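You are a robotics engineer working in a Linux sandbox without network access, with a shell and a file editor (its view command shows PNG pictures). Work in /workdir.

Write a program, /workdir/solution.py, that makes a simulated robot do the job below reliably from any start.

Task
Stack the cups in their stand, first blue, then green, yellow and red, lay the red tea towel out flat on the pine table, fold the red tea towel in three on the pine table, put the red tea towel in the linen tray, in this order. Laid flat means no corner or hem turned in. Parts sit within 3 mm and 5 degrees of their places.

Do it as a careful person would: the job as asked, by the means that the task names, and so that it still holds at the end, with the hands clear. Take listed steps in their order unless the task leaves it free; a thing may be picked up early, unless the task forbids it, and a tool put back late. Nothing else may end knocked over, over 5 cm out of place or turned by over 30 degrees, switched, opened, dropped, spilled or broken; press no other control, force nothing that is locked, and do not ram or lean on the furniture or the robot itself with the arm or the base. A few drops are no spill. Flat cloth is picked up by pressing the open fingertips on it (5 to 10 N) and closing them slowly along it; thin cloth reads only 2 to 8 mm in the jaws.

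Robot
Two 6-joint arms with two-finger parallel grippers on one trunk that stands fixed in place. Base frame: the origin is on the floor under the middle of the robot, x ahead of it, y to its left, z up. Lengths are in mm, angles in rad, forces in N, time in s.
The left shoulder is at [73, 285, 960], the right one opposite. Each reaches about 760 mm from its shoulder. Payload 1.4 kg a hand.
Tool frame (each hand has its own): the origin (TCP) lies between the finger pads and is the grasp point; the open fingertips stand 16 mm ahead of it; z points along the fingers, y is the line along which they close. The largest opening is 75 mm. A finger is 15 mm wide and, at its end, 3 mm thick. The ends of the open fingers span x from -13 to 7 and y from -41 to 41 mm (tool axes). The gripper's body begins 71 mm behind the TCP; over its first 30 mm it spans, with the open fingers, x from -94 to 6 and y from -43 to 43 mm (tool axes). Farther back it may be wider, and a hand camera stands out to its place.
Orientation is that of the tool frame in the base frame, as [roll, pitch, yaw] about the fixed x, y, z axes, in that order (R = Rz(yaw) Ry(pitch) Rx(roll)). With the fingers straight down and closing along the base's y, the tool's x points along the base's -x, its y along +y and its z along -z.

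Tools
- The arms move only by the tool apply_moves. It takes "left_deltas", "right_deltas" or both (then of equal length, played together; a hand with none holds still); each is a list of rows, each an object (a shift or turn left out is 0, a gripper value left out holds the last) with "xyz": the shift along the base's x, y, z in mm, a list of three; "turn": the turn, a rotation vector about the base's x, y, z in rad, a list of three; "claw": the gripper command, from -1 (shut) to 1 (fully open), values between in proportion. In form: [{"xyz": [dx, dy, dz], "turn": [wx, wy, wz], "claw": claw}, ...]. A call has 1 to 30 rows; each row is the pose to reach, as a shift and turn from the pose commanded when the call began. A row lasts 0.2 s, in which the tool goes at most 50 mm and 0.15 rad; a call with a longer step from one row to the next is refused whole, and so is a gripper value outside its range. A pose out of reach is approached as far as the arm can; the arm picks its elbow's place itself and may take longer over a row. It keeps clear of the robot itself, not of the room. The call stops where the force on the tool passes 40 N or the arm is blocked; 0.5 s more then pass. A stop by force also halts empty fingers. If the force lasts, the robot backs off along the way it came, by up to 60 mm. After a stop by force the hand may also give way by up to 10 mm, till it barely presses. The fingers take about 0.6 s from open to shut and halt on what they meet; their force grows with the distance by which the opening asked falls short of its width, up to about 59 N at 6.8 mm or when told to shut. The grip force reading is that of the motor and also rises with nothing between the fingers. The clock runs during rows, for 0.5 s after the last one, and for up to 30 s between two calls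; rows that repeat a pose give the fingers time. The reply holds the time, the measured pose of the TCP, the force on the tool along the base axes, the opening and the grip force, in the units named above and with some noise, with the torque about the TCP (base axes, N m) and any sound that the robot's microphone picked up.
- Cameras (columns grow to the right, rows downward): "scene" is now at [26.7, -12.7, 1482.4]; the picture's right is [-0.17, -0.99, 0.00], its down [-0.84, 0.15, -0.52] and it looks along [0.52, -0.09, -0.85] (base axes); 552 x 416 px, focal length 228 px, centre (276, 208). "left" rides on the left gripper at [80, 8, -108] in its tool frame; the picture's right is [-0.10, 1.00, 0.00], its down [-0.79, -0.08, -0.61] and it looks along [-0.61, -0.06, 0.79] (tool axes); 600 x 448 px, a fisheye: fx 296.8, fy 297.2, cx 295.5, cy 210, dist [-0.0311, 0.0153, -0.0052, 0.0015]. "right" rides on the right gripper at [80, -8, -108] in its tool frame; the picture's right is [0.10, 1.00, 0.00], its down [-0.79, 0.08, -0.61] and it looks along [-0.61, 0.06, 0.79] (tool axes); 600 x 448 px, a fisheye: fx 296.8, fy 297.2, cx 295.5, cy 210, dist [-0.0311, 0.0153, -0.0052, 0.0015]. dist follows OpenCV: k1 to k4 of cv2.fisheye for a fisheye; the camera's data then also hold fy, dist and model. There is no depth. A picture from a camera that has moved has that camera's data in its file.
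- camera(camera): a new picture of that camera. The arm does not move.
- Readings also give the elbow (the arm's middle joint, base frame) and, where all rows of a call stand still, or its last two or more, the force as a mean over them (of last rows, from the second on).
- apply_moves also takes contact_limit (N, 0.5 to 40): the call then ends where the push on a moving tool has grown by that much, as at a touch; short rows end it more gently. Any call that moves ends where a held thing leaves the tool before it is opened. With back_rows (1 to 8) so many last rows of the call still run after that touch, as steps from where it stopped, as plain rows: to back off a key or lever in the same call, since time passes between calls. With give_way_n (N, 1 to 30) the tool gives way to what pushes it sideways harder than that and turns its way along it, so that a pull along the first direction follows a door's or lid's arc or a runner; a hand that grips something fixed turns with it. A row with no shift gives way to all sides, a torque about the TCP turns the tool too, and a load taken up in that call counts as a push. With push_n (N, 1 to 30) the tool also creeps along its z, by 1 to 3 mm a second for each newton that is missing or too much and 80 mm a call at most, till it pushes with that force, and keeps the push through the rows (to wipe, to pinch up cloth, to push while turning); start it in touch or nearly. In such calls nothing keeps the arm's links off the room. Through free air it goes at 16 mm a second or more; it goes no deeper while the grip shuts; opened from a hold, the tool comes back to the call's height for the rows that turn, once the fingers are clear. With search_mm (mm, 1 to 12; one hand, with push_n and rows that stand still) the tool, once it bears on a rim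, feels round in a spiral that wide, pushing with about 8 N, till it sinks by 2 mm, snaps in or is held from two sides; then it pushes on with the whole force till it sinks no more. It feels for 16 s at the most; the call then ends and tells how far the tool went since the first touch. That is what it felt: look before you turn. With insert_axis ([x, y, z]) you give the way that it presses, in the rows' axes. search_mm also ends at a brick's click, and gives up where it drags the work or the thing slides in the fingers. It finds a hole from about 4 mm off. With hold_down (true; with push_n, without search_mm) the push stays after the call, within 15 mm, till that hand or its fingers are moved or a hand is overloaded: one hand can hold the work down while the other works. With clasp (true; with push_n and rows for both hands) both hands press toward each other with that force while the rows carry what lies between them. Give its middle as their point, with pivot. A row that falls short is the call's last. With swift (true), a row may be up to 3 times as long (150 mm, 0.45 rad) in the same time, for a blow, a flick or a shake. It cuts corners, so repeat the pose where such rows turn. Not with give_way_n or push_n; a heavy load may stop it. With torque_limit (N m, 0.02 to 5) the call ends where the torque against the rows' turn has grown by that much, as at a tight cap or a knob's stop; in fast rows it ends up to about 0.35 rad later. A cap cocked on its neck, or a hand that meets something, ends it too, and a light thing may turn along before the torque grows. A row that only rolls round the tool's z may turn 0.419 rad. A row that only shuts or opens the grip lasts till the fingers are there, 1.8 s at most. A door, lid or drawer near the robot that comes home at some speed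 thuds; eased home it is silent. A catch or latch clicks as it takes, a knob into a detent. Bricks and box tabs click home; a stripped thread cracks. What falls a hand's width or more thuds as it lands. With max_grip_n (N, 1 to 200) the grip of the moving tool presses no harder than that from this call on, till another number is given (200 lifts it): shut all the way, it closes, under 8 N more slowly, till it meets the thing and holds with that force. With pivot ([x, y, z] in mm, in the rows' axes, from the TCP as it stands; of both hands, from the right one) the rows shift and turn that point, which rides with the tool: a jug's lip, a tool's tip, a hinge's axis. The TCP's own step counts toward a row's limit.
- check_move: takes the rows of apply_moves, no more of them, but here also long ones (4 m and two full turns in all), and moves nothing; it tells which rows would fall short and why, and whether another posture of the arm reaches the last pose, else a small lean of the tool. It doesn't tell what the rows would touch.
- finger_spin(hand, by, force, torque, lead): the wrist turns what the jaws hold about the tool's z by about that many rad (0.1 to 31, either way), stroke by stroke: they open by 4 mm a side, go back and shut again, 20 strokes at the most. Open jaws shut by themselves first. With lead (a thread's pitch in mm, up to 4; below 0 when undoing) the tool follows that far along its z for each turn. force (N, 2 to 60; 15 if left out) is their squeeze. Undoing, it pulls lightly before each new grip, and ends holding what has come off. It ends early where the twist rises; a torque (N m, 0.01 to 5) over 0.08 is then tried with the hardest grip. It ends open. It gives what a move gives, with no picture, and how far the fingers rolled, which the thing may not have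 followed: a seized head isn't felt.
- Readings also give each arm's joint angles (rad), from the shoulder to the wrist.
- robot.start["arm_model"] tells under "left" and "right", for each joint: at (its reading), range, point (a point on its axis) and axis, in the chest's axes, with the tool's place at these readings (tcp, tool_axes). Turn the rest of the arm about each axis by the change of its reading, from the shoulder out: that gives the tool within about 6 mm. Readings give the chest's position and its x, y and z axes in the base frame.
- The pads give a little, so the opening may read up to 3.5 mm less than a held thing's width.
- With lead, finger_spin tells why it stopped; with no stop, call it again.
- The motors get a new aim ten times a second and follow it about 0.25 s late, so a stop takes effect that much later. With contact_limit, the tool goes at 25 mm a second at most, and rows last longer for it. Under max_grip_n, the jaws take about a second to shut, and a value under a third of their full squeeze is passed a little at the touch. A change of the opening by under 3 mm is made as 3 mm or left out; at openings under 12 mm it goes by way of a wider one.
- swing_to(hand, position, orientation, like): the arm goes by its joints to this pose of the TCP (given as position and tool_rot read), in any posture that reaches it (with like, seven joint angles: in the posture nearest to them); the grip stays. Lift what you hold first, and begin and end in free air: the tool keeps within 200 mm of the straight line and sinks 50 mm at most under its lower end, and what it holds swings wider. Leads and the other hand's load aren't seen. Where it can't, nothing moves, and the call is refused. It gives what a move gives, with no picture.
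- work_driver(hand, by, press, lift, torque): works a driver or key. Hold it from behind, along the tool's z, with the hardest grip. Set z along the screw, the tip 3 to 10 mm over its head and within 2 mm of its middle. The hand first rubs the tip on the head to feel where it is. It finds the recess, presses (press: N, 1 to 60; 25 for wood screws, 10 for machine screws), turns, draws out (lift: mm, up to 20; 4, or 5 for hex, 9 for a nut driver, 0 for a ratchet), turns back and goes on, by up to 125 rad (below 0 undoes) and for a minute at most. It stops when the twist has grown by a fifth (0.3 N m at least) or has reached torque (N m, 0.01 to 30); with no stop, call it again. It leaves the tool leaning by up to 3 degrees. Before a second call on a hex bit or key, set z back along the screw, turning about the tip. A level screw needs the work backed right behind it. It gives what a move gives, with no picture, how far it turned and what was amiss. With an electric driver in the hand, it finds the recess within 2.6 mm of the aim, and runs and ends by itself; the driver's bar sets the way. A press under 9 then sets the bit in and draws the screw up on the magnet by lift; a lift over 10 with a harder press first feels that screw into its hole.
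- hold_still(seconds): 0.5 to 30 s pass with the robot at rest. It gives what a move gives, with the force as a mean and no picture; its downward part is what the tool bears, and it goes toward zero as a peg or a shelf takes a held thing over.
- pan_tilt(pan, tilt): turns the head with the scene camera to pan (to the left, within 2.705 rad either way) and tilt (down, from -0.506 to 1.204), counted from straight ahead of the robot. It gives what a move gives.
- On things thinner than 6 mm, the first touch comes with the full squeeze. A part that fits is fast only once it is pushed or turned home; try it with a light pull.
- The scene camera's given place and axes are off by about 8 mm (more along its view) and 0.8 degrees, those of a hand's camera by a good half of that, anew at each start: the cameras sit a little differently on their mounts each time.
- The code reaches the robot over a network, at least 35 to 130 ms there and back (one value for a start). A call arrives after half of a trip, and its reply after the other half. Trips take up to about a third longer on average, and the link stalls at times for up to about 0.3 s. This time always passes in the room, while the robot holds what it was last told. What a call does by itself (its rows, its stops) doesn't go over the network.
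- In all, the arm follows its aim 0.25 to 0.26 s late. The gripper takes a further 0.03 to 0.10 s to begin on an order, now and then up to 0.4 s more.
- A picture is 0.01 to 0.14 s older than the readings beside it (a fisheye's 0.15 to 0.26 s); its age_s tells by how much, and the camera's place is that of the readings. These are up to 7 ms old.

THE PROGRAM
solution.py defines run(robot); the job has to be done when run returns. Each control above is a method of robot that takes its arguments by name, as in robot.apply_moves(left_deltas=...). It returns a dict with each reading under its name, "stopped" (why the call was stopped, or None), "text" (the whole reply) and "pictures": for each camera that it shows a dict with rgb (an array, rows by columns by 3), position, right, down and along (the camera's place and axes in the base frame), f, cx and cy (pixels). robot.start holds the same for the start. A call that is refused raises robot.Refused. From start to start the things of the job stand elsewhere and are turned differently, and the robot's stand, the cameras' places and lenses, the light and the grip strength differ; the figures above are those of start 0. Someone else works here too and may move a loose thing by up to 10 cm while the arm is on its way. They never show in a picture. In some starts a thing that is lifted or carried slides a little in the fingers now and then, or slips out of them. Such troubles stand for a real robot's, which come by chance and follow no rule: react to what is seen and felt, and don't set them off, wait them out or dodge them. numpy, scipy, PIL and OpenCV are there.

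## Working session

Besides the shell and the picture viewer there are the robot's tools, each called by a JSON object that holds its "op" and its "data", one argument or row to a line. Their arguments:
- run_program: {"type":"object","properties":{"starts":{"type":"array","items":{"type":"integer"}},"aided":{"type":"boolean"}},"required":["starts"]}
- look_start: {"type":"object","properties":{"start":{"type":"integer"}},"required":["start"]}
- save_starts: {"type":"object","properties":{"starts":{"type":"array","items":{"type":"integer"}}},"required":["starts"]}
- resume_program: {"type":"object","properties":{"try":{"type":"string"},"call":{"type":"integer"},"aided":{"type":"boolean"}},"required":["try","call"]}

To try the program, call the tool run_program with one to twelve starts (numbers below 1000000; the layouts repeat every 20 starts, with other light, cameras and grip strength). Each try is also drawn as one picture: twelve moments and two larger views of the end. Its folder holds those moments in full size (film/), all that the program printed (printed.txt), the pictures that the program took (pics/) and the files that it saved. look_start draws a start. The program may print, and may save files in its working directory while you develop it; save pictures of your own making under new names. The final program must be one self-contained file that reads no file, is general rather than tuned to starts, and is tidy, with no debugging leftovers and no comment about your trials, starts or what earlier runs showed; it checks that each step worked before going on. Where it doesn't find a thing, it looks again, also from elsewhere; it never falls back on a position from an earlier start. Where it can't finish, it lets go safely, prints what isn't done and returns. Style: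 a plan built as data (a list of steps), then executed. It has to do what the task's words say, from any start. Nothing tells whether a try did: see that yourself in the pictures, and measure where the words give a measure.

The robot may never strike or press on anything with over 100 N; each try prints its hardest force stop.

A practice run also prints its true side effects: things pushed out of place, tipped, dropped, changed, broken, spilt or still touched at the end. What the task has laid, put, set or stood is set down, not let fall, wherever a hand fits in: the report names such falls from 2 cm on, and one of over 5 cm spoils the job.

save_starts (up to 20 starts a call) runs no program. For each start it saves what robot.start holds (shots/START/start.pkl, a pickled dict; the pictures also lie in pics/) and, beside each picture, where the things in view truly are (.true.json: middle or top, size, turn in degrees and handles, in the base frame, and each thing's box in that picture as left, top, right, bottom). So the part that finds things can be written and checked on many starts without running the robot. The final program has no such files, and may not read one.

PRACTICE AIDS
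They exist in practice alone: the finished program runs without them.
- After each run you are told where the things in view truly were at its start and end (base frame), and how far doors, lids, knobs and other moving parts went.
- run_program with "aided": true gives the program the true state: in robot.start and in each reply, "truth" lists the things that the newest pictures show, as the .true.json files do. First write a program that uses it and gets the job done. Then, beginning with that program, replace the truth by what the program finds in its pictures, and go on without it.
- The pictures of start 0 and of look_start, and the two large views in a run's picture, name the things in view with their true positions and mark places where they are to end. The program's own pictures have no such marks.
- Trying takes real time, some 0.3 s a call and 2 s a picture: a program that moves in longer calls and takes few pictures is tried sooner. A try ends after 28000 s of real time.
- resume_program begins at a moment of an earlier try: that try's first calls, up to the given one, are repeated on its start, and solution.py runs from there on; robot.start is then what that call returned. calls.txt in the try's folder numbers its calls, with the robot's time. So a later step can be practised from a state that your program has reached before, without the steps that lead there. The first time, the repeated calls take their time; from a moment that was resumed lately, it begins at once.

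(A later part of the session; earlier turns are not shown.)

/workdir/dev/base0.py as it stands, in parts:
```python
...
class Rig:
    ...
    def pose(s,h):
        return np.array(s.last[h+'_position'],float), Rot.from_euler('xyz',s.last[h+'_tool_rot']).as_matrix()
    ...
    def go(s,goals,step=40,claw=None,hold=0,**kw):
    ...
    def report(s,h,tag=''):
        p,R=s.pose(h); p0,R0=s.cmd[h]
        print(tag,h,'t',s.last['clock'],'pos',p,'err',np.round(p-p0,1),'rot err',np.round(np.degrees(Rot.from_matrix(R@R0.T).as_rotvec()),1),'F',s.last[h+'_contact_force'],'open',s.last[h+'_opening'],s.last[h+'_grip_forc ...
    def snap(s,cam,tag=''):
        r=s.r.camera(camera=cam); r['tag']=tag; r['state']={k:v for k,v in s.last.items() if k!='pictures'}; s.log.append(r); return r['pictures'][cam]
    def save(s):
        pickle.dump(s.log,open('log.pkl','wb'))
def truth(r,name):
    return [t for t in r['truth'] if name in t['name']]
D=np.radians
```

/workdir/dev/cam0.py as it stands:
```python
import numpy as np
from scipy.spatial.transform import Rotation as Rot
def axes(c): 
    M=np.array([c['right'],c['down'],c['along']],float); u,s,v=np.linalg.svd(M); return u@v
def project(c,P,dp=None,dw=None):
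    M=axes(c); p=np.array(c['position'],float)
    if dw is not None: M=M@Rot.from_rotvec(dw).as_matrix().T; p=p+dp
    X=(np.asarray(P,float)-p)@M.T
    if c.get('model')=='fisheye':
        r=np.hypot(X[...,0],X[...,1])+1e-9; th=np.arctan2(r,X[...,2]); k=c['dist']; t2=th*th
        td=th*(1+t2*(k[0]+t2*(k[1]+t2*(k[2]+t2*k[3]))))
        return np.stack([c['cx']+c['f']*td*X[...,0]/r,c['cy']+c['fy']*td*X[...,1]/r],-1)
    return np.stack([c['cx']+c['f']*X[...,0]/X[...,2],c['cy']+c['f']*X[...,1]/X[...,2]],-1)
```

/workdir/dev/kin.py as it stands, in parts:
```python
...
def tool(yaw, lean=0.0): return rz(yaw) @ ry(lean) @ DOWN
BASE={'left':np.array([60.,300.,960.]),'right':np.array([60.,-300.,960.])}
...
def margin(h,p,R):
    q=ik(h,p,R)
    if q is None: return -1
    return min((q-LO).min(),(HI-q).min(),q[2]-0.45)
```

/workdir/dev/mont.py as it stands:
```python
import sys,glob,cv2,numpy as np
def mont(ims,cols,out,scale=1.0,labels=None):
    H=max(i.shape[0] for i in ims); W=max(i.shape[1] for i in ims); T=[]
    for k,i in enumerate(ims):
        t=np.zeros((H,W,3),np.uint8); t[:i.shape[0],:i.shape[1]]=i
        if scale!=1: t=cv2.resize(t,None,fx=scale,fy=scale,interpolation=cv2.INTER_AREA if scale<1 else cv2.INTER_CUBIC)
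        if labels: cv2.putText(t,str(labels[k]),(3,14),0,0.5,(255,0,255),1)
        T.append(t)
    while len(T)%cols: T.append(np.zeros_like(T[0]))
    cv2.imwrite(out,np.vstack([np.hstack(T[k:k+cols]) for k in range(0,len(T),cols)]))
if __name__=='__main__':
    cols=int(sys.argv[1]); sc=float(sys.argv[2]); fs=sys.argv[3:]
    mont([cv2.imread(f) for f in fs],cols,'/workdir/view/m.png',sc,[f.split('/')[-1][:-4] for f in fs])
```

View /workdir/view/m1.png

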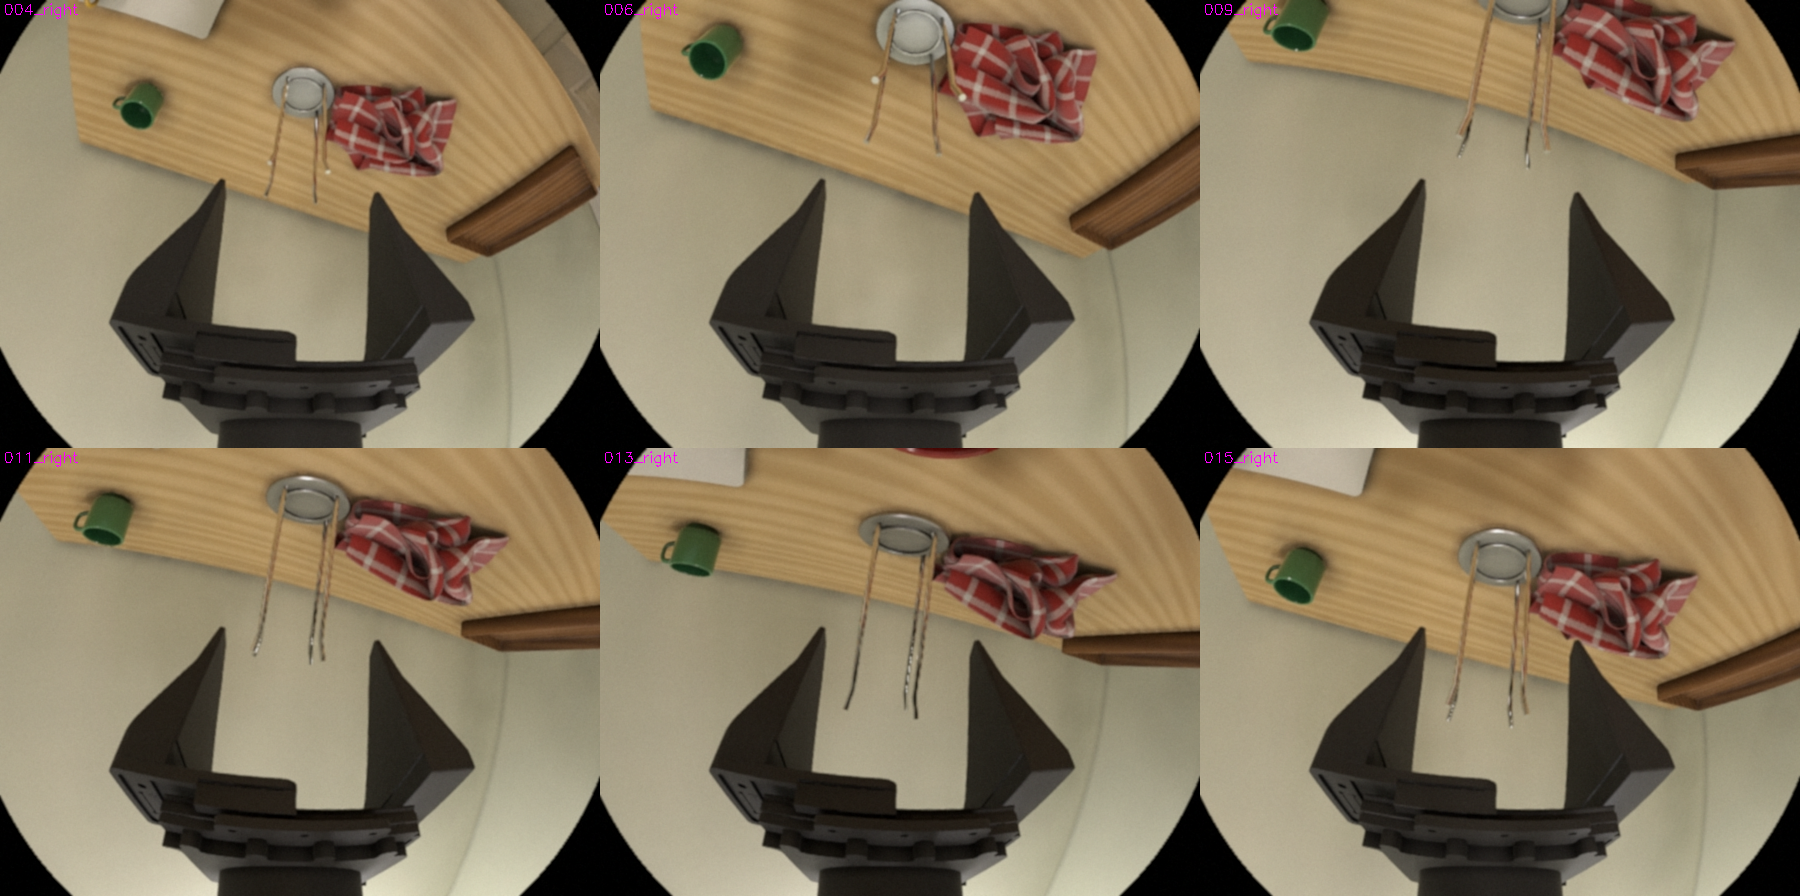

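View /workdir/view/m.png

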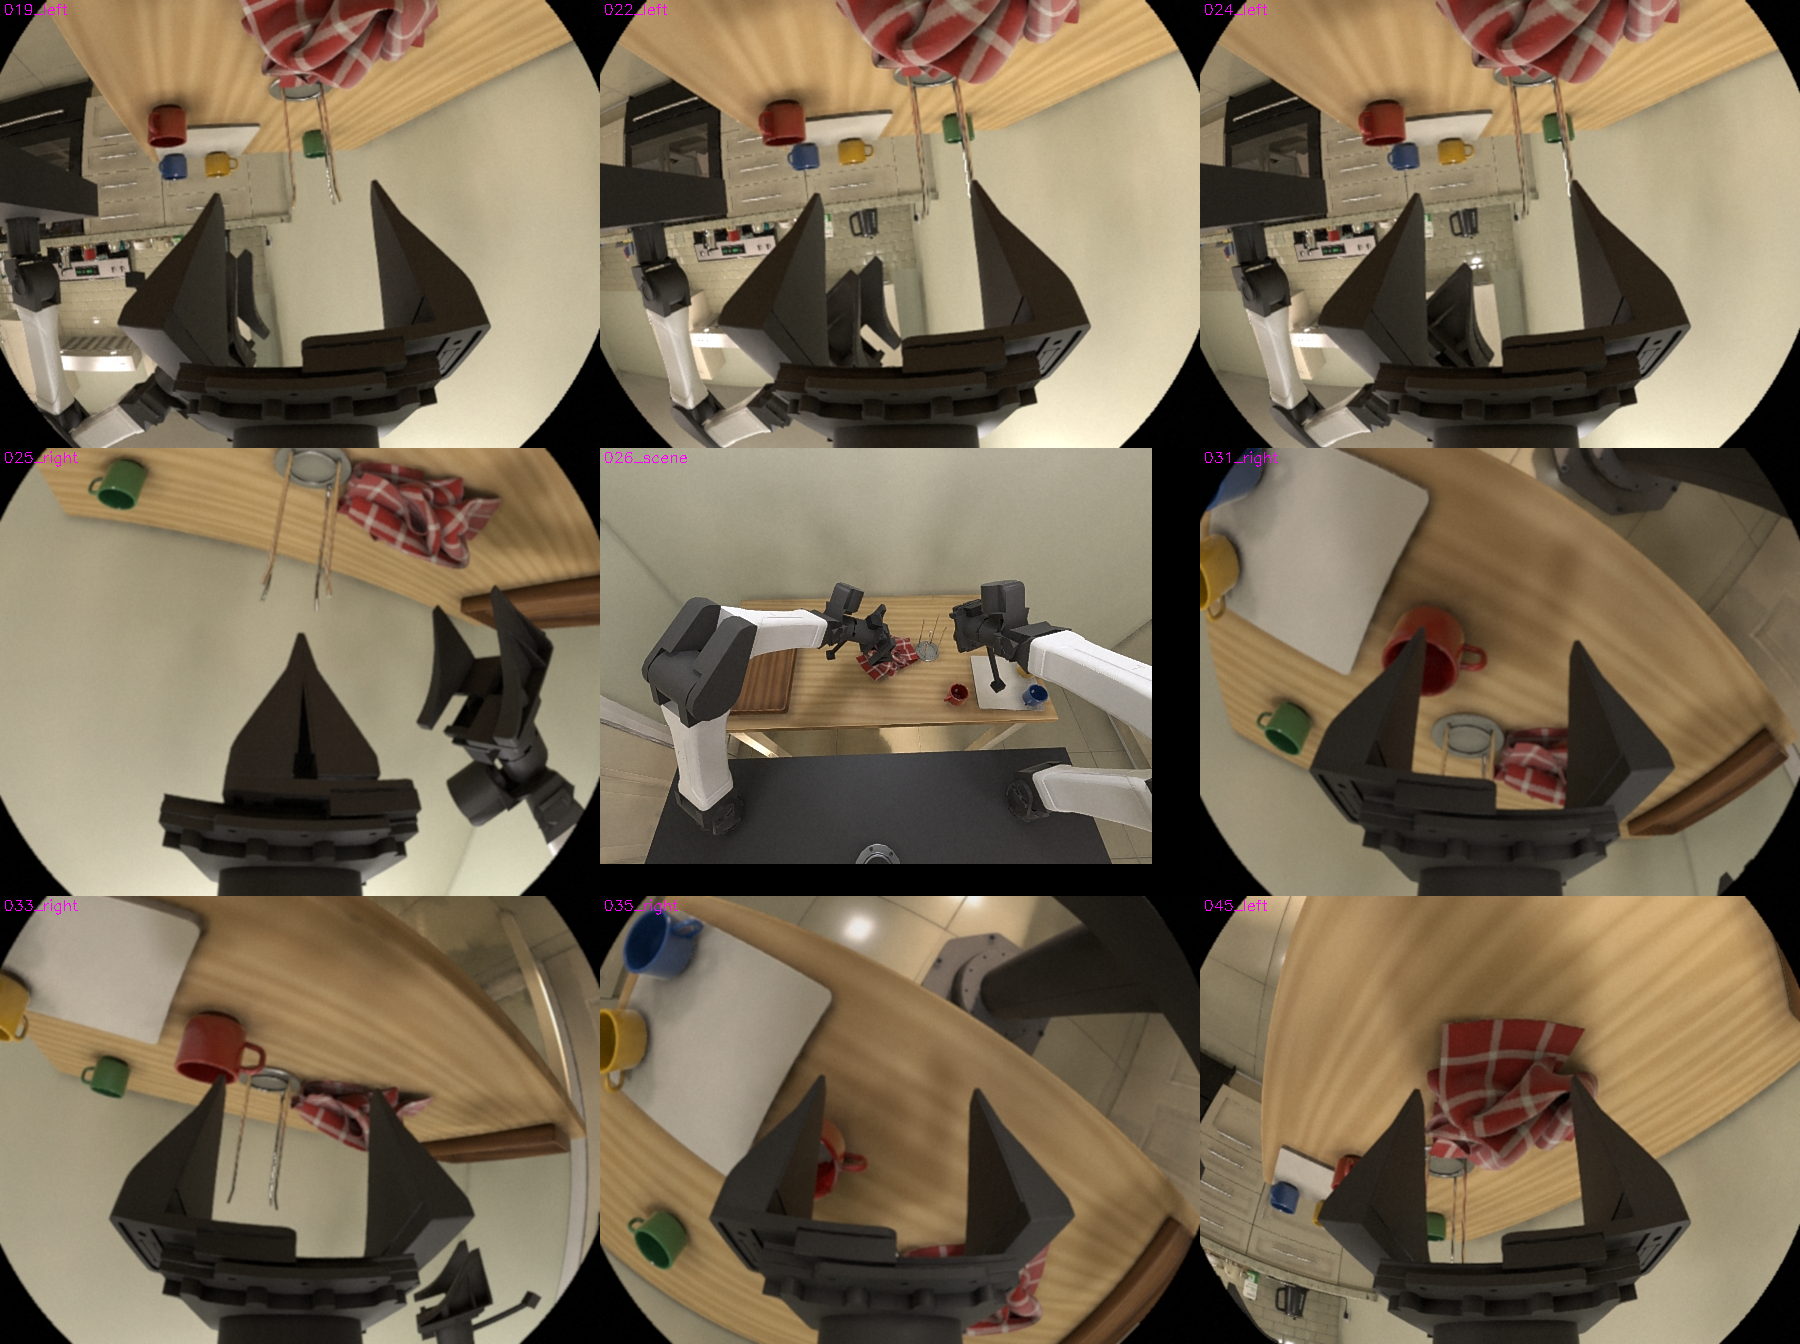

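```bash
cd /workdir && cat > dev/overlay.py <<'EOF'
import sys; sys.path.insert(0,'/workdir/dev')
from cam0 import *
import pickle, cv2
from mont import mont
def circle(c,r,n=60): 
    a=np.linspace(0,2*np.pi,n); return np.c_[c[0]+r*np.cos(a),c[1]+r*np.sin(a),np.full(n,c[2])]
def seg(a,b,n=30): return np.linspace(a,b,n)
def rect(c,size,yaw):
    R=Rot.from_euler('z',yaw,degrees=True).as_matrix(); P=np.array([[-1,-1,0],[1,-1,0],[1,1,0],[-1,1,0],[-1,-1,0]])*[size[0]/2,size[1]/2,0]@R.T+c
    return np.vstack([seg(P[i],P[i+1]) for i in range(4)])
def curves(T):
    out=[]
    for t in T:
        if t['name']=='pine table': out.append(rect(t['top'],t['size'],t['yaw']))
        if t['name']=='draining board': out.append(rect(np.r_[t['centre'][:2],748],t['size'],t['yaw']))
        if t['name']=='linen tray' and 'centre' in t: out.append(rect(np.r_[t['centre'][:2],775],t['size'],t['yaw']))
        if 'stand' in t['name']:
            c=t['centre']; out.append(circle([c[0],c[1],744],40))
            for k in range(4):
                a=np.radians(t['yaw']+45+90*k); out.append(seg([c[0]+30*np.cos(a),c[1]+30*np.sin(a),744],[c[0]+30*np.cos(a),c[1]+30*np.sin(a),891]))
        if 'stacking' in t['name']:
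            a=np.radians(t['yaw']); c=np.array(t['centre'])-10*np.array([np.cos(a),np.sin(a),0])
            out.append(circle(c+[0,0,23],27)); out.append(seg(c+[0,0,23],c+[47*np.cos(a),47*np.sin(a),23]))
    return out
def draw(c,cv,dp=None,dw=None,s=2):
    im=cv2.resize(c['rgb'][...,::-1].copy(),None,fx=s,fy=s,interpolation=cv2.INTER_CUBIC)
    for P in cv:
        u=(project(c,P,dp,dw)+0.5)*s-0.5
        cv2.polylines(im,[np.round(u*16).astype(np.int32)],False,(255,255,0),1,cv2.LINE_AA,4)
    return im
if __name__=='__main__':
    L=pickle.load(open(sys.argv[1]+'/log.pkl','rb'))
    tab={'name':'pine table','top':[514,-20,740],'size':[1010,489],'yaw':-90}
    ims=[]
    for k in map(int,sys.argv[2:]):
        r=L[k]; c=list(r['pictures'].values())[0]
        ims.append(draw(c,curves(r['truth']+[tab]),s=1.5))
    mont(ims,2,'/workdir/view/m.png')
EOF
python3 dev/overlay.py runs/003_start2 0 1 3 12
```

```text
(no output)
```

View /workdir/view/m.png

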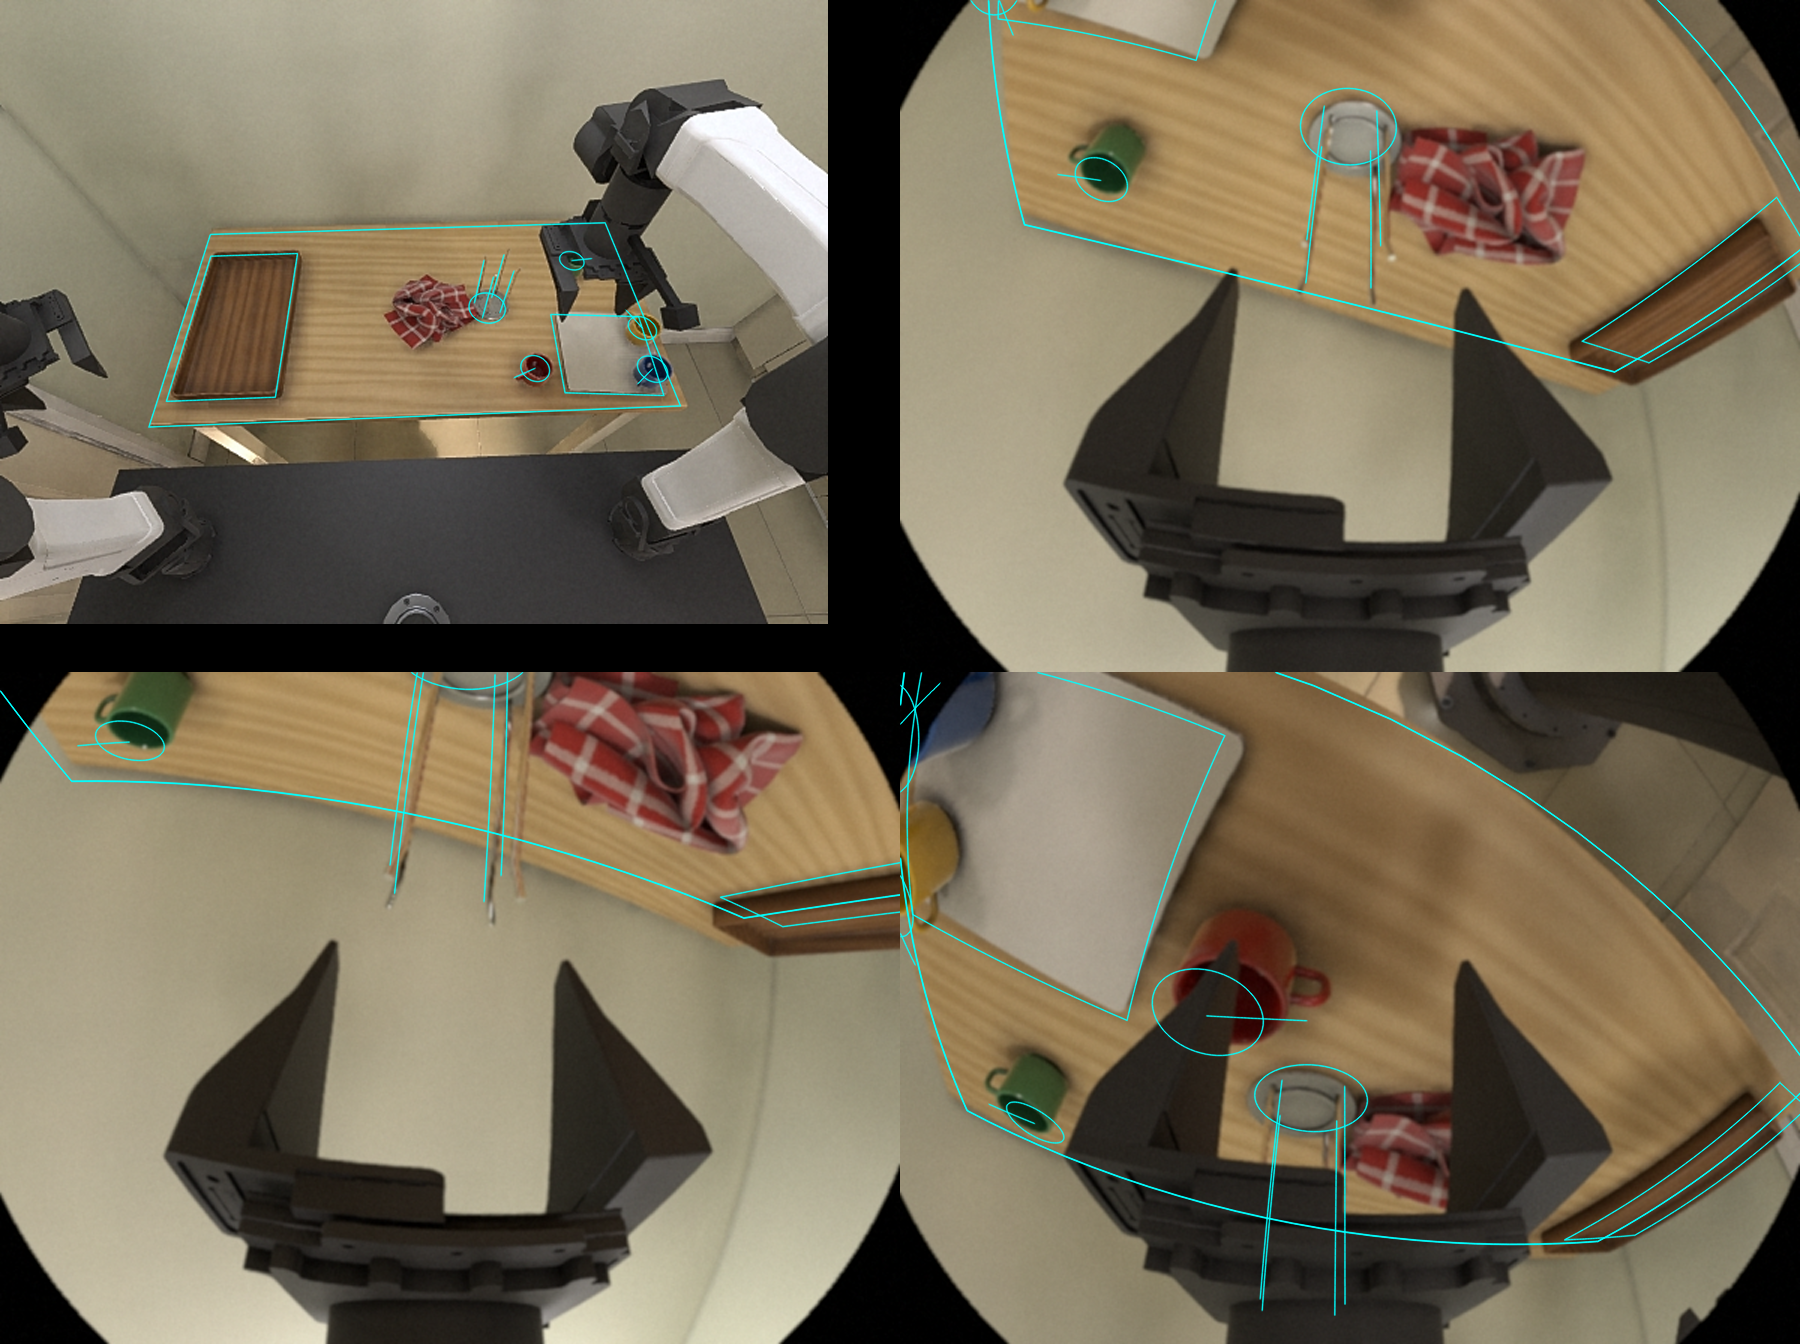

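```bash
cd /workdir && python3 -c "
import sys; sys.path.insert(0,'dev')
import cv2,numpy as np
from mont import mont
P='runs/003_start2/pics/'
def crop(f,x,y,w,s): 
    im=cv2.imread(P+f); im=cv2.copyMakeBorder(im,100,100,100,100,0)
    c=im[y-w+100:y+w+100,x-w+100:x+w+100][::-1,::-1]
    return cv2.resize(c,(560,560),interpolation=cv2.INTER_CUBIC)
mont([crop('033_right.png',220,152,55,1),crop('031_right.png',235,203,62,1),crop('013_right.png',300,165,115,1),crop('006_right.png',315,75,85,1),crop('022_left.png',255,155,28,1),crop('022_left.png',183,123,32,1)],3,'view/m.png')
"
```

```text
(no output)
```

View /workdir/view/m.png

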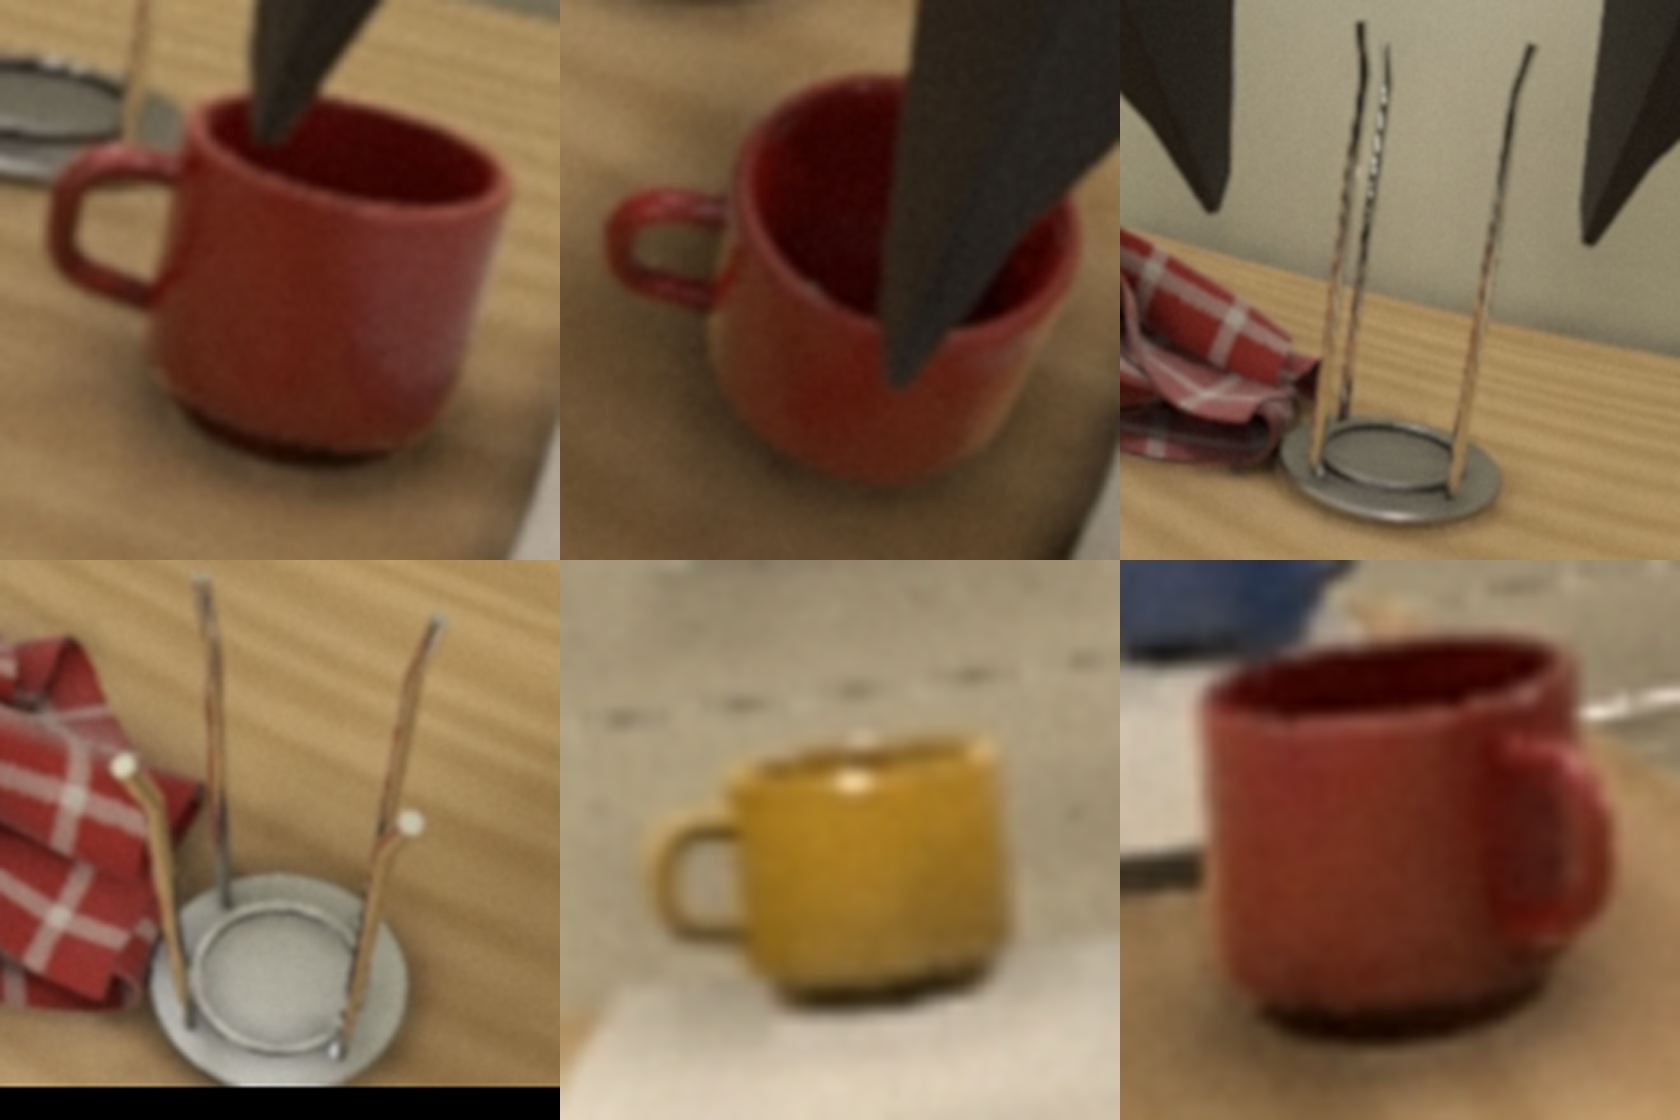

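```bash
cd /workdir && cat dev/kin.py dev/base0.py > solution.py; cat >> solution.py <<'EOF'
def corners(g):
    g.snap('scene','t'); t=truth(g.log[-1],'towel')
    if t: print('   towel',t[0]['own_corners'],t[0]['lies_open'],t[0]['top_z']); return np.array(t[0]['own_corners'])
def run(robot):
    g=Rig(robot)
    t=truth(robot.start,'towel')[0]; C=np.array(t['own_corners']); c=np.array(t['centre'])
    g.go({'right':([250,-450,980],tool(-0.6,-0.2))})
    d=c-C[0]; d[2]=0; d/=np.linalg.norm(d); p=C[0]+20*d
    yaw=D(-30)
    g.go({'left':([p[0],p[1],850],tool(yaw,D(-15)))},claw=0.1); g.report('left'); g.snap('left','a')
    g.go({'left':([p[0],p[1],775],None)},hold=1); g.report('left'); g.snap('left','a')
    r=g.go({'left':([p[0],p[1],745],None)},step=5,contact_limit=5); g.report('left'); print(r['text']); g.snap('left','a')
    rows=[{'claw':0.1}]*5+[{'claw':float(v)} for v in np.linspace(0,-1,10)]+[{'claw':-1}]*3
    r=g.last=robot.apply_moves(left_deltas=rows,push_n=7); print(r['text']); g.snap('left','a')
    g.cmd['left']=g.pose('left')
    g.go({'left':([p[0],p[1],830],tool(yaw,D(-15)))},step=20); g.report('left'); g.snap('left','a'); corners(g)
    g.go({'left':([420,80,1000],tool(yaw,D(-30)))},step=30); g.report('left'); corners(g)
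    g.go({'left':([420,80,1280],tool(yaw,D(-80)))},step=30,hold=5); g.report('left'); corners(g); g.snap('left','a')
    g.go({'right':([330,-200,1000],tool(D(60),D(-50)))}); g.report('right'); g.snap('right','a')
    g.save()
EOF
```

```text
(no output)
```

{"op": "run_program", "data": {
  "starts": [9],
  "aided": true
}}

```text
start 9: the program ran to its end; ended at 29 s after 19 calls; force stops 0; side effects: tea towel is still touched; picture: runs/004_start9/film.png
truly, at the start (base frame, mm): wire cup stand middle [539.0, -207.0, 815.0], turned -79.0 degrees; stacking cup middle [617.0, -365.0, 763.0], turned -149.0 degrees; stacking cup middle [279.0, -212.0, 763.0], turned -41.0 degrees; stacking cup middle [371.0, -215.0, 766.0], turned 134.0 degrees; stacking cup middle [294.0, -393.0, 771.0], turned 155.0 degrees; red tea towel middle [443.0, -34.0, 761.0], its own corners [[472.0, 60.0, 741.0], [373.0, -61.0, 742.0], [386.0, -118.0, 759.0], [523.0, -18.0, 741.0]], 21% lying open; pine table top [465.0, 30.0, 740.0], turned -90.0 degrees; linen tray top [430.0, 395.0, 746.0], turned -90.0 degrees; draining board middle [344.0, -333.0, 744.0], turned -84.0 degrees; linen tray middle [430.0, 395.0, 757.0], turned -90.0 degrees
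truly, at the end (base frame, mm): wire cup stand middle [539.0, -207.0, 815.0], turned -79.0 degrees; stacking cup middle [617.0, -365.0, 763.0], turned -149.0 degrees; stacking cup middle [279.0, -212.0, 763.0], turned -41.0 degrees; stacking cup middle [371.0, -215.0, 766.0], turned 134.0 degrees; stacking cup middle [294.0, -393.0, 771.0], turned 155.0 degrees; red tea towel middle [440.0, 60.0, 1097.0], its own corners [[490.0, 126.0, 1090.0], [378.0, 76.0, 874.0], [449.0, 23.0, 914.0], [476.0, 51.0, 1260.0]], 9% lying open; pine table top [465.0, 30.0, 740.0], turned -90.0 degrees; linen tray top [430.0, 395.0, 746.0], turned -90.0 degrees; draining board middle [344.0, -333.0, 744.0], turned -84.0 degrees
46, 0.0, 1.299, 0.618, 1.581, 0.049]
left_elbow: [257.2, 173.0, 1113.9]
right_position: [249.0, -448.7, 978.8]
right_tool_rot: [-3.129, 0.195, 2.541]
right_contact_force: [0.9, 0.3, -0.1]
right_wrist_torque: [-0.02, -0.02, -0.01]
right_opening: 75.0
right_grip_force: 0.0
right_joint angles: [-0.656, -0.134, 0.0, 1.939, 1.141, 1.573, -0.054]
right_elbow: [48.0, -290.8, 1222.0]
left joints allow a turn about the tool's z of: [2.094, -2.094]
chest position: [-0.1, -0.1, 960.0]
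chest axes: [[1.0, 0.0, 0.0], [0.0, 1.0, 0.0], [0.0, 0.0, 1.0]]
head pan, tilt: [0.065, 1.058]
stopped in row 6 (left hand): the force on the tool changed by as much as was asked; the commanded pose now lies on the row's line, as far along as the tool got
clock: 18.1
left_position: [482.5, 23.8, 762.8]
left_tool_rot: [-3.122, 0.314, 2.623]
left_contact_force: [-4.0, 1.8, 8.0]
left_mean force: [-4.32, 2.48, 7.59]
left_wrist_torque: [0.01, 0.1, 0.01]
left_opening: 2.5
left_grip_force: 53.5
left_joint angles: [0.574, 0.988, 0.0, 1.232, 0.606, 1.569, 0.052]
left_elbow: [262.0, 169.0, 1105.2]
right_position: [249.0, -448.8, 978.8]
right_tool_rot: [-3.129, 0.195, 2.541]
right_contact_force: [0.3, -0.4, 0.6]
right_mean force: [0.04, 0.11, -0.06]
right_wrist_torque: [0.0, 0.02, -0.03]
right_opening: 75.0
right_grip_force: 0.0
right_joint angles: [-0.656, -0.134, 0.0, 1.939, 1.141, 1.573, -0.054]
right_elbow: [48.0, -290.8, 1222.0]
left joints allow a turn about the tool's z of: [2.094, -2.094]
chest position: [-0.2, -0.1, 960.0]
chest axes: [[1.0, 0.0, 0.0002], [0.0, 1.0, 0.0], [-0.0002, 0.0, 1.0]]
head pan, tilt: [0.065, 1.058]
SHORT left None | ["left joints allow a turn about the tool's z of: [2.094, -2.094]"]
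 left t 19.6 pos [461.   45.7 795.1] err [0. 0. 0.] rot err [0. 0. 0.] F [2.3, -2.0, -0.8] open 2.5 54.7
   towel [[466.0, 84.0, 744.0], [373.0, -61.0, 742.0], [386.0, -111.0, 761.0], [520.0, 23.0, 743.0]] 0.22 806.0
 left t 22.0 pos [419.1  81.7 995.3] err [-0.9  1.7 -4.7] rot err [1.2 1.3 0.4] F [-0.4, -0.4, -2.6] open 2.5 54.6
   towel [[419.0, 149.0, 815.0], [381.0, -67.0, 742.0], [438.0, -91.0, 757.0], [477.0, 50.0, 952.0]] 0.17 1011.0
 left t 25.6 pos [ 423.    83.6 1274.7] err [ 3.   3.6 -5.3] rot err [1.1 2.  0.7] F [1.3, -0.3, -1.0] open 2.5 53.8
   towel [[489.0, 124.0, 1089.0], [377.0, 70.0, 873.0], [448.0, 23.0, 914.0], [476.0, 51.0, 1260.0]] 0.09 1302.0
 right t 29.0 pos [ 329.6 -202.1 1000.7] err [-0.4 -2.1  0.7] rot err [-0.7 -0.2 -1.6] F [-0.4, -1.0, 1.8] open 75.0 0.0
```

```bash
cd /workdir; cd runs/*004*/pics; python3 /workdir/dev/mont.py 4 0.75 $(ls *.png | grep -v ^000)
```

```text
(no output)
```

View /workdir/view/m.png

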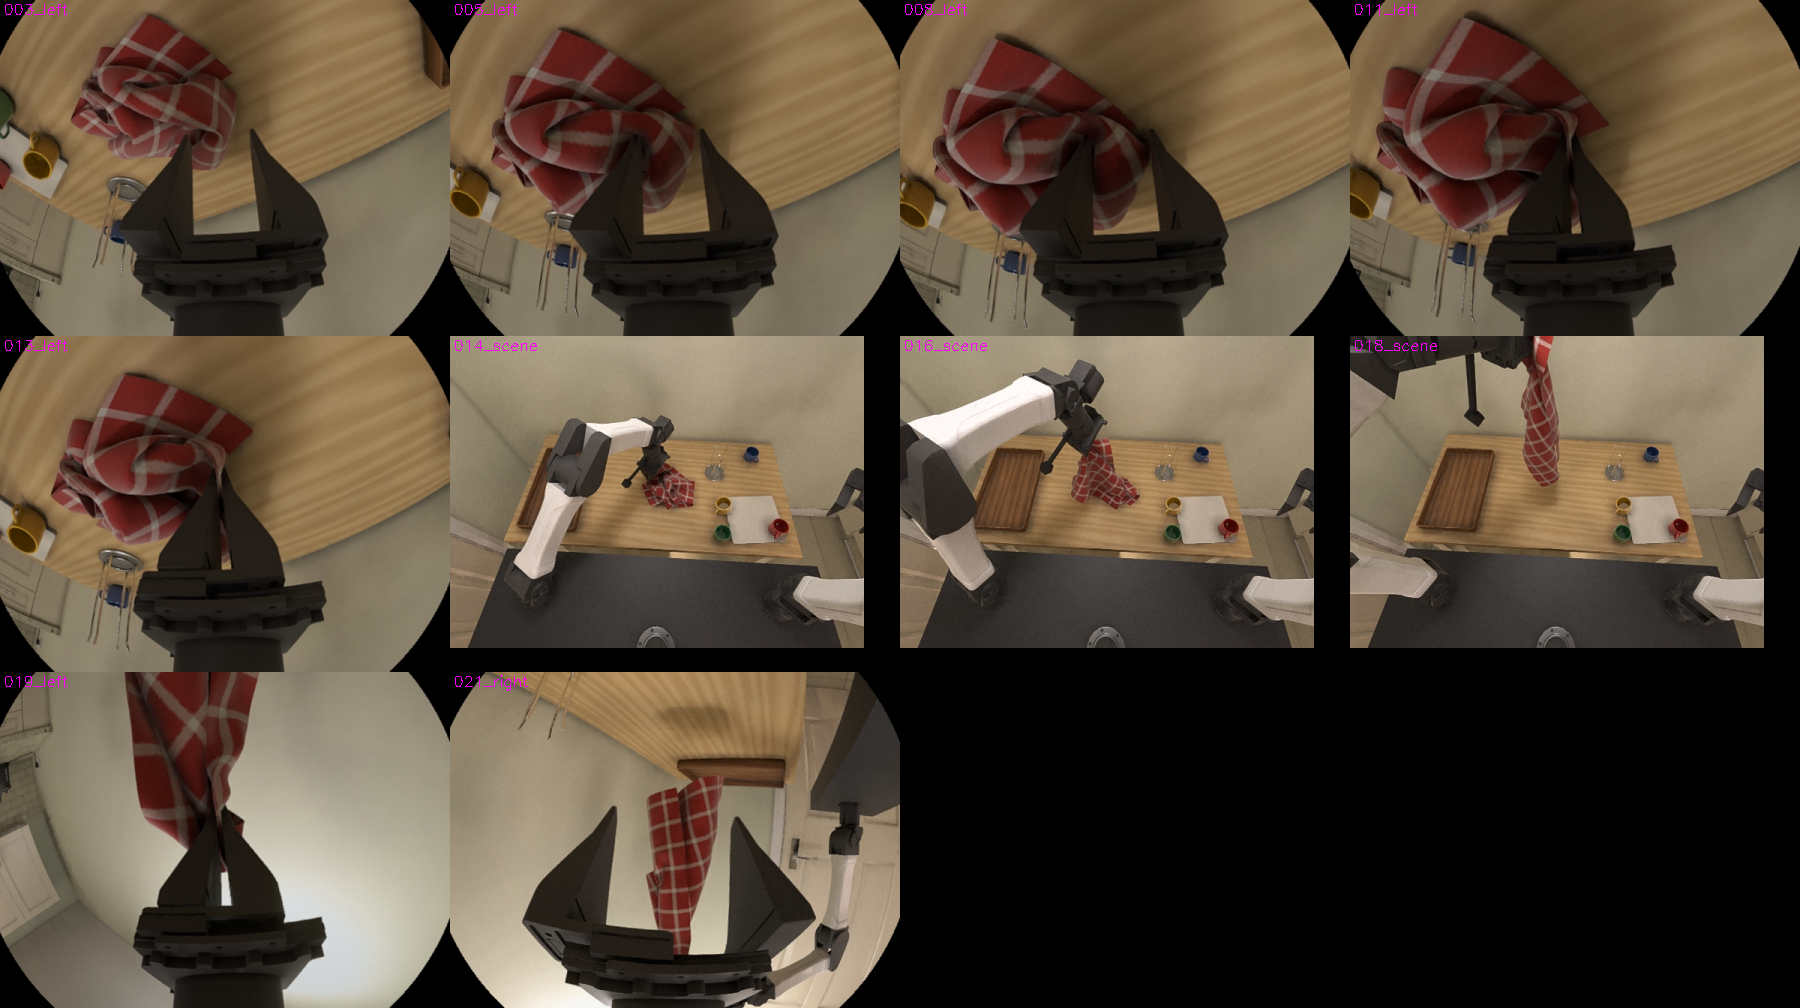

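```bash
cd /workdir/runs/004_start9; grep -v "^right\|^chest\|^head\|elbow\|allow" printed.txt | cut -c1-260 | head -36; cat calls.txt | head -12 | tr '\n' ';'
```

```text
 left t 3.6 pos [462.1  39.5 853.8] err [-4.  -1.4  3.8] rot err [0.3 0.1 0.2] F [-4.6, 2.2, -0.2] open 40.9 0.0
 left t 4.9 pos [468.5  36.3 784. ] err [ 2.4 -4.6  9. ] rot err [-0.2 -0.8  0.3] F [0.7, -0.6, 1.2] open 40.9 0.1
 left t 7.0 pos [469.2  36.  765.2] err [0. 0. 0.] rot err [0. 0. 0.] F [0.0, 0.7, 0.8] open 40.9 0.0
clock: 7.0
left_position: [469.2, 36.0, 765.2]
left_tool_rot: [-3.138, 0.279, 2.622]
left_contact_force: [0.0, 0.7, 0.8]
left_wrist_torque: [-0.01, 0.03, 0.01]
left_opening: 40.9
left_grip_force: 0.0
left_joint angles: [0.572, 0.946, 0.0, 1.299, 0.618, 1.581, 0.049]
stopped in row 6 (left hand): the force on the tool changed by as much as was asked; the commanded pose now lies on the row's line, as far along as the tool got
clock: 18.1
left_position: [482.5, 23.8, 762.8]
left_tool_rot: [-3.122, 0.314, 2.623]
left_contact_force: [-4.0, 1.8, 8.0]
left_mean force: [-4.32, 2.48, 7.59]
left_wrist_torque: [0.01, 0.1, 0.01]
left_opening: 2.5
left_grip_force: 53.5
left_joint angles: [0.574, 0.988, 0.0, 1.232, 0.606, 1.569, 0.052]
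 left t 19.6 pos [461.   45.7 795.1] err [0. 0. 0.] rot err [0. 0. 0.] F [2.3, -2.0, -0.8] open 2.5 54.7
   towel [[466.0, 84.0, 744.0], [373.0, -61.0, 742.0], [386.0, -111.0, 761.0], [520.0, 23.0, 743.0]] 0.22 806.0
 left t 22.0 pos [419.1  81.7 995.3] err [-0.9  1.7 -4.7] rot err [1.2 1.3 0.4] F [-0.4, -0.4, -2.6] open 2.5 54.6
   towel [[419.0, 149.0, 815.0], [381.0, -67.0, 742.0], [438.0, -91.0, 757.0], [477.0, 50.0, 952.0]] 0.17 1011.0
 left t 25.6 pos [ 423.    83.6 1274.7] err [ 3.   3.6 -5.3] rot err [1.1 2.  0.7] F [1.3, -0.3, -1.0] open 2.5 53.8
   towel [[489.0, 124.0, 1089.0], [377.0, 70.0, 873.0], [448.0, 23.0, 914.0], [476.0, 51.0, 1260.0]] 0.09 1302.0
 right t 29.0 pos [ 329.6 -202.1 1000.7] err [-0.4 -2.1  0.7] rot err [-0.7 -0.2 -1.6] F [-0.4, -1.0, 1.8] open 75.0 0.0
1 1.8 s apply_moves;2 3.6 s apply_moves;3 3.7 s camera;4 4.9 s apply_moves;5 5.0 s camera;6 7.0 s apply_moves;7 7.1 s camera;8 18.1 s apply_moves;9 18.2 s camera;10 19.6 s apply_moves;11 19.7 s camera;12 19.8 s camera;
```

```bash
cd /workdir && cat dev/kin.py dev/base0.py > solution.py; cat >> solution.py <<'EOF'
def run(robot):
    g=Rig(robot); rng=np.random.default_rng(int(abs(robot.start['left_position'][1])*10))
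    st=np.array(truth(robot.start,'stand')[0]['centre'])
    g.go({'left':([250,450,980],tool(0.6,-0.2)),'right':([250,-450,980],tool(-0.6,-0.2))})
    g.snap('scene','scene')
    def ok(h,p,R):
        if margin(h,p,R)<0.08: return False
        for v in ([0,0,16],[80,0,-108],[-94,0,-71],[-40,0,-40]):
            w=p+R@v
            if w[2]<835 or (np.hypot(*(w-st)[:2])<130 and w[2]<930): return False
            if w[0]<215 and w[2]<1000: return False
        return (p[1]>90) if h=='left' else (p[1]<-130)
    moves=[]
    for k in range(22):
        goals={}
        for h in ('left','right'):
            while True:
                p=np.array([rng.uniform(280,680),rng.uniform(-560,520),rng.uniform(850,1020)])
                v=p-BASE[h]; R=tool(np.arctan2(v[1],v[0])+rng.uniform(-1,1)*rng.choice([0.4,1.4]),D(rng.uniform(-52,5)))
                p0,R0=g.cmd[h]; w=Rot.from_matrix(R@R0.T).as_rotvec()
                if ok(h,p,R) and all(margin(h,p0+(p-p0)*t,Rot.from_rotvec(w*t).as_matrix()@R0)>0.03 for t in np.linspace(0.1,1,10)) and (k==0 or all(ok(h,p0+(p-p0)*t,Rot.from_rotvec(w*t).as_matrix()@R0) for t in np.linspace(0.1,1,10))): break
            goals[h]=(p,R)
        g.go(goals,hold=3,step=30)
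        moves.append((dict(g.cmd),{a:b for a,b in g.last.items() if a not in('pictures','truth')}))
        g.snap('left','c'); g.snap('right','c')
    g.save(); pickle.dump(moves,open('moves.pkl','wb'))
EOF
```

```text
(no output)
```

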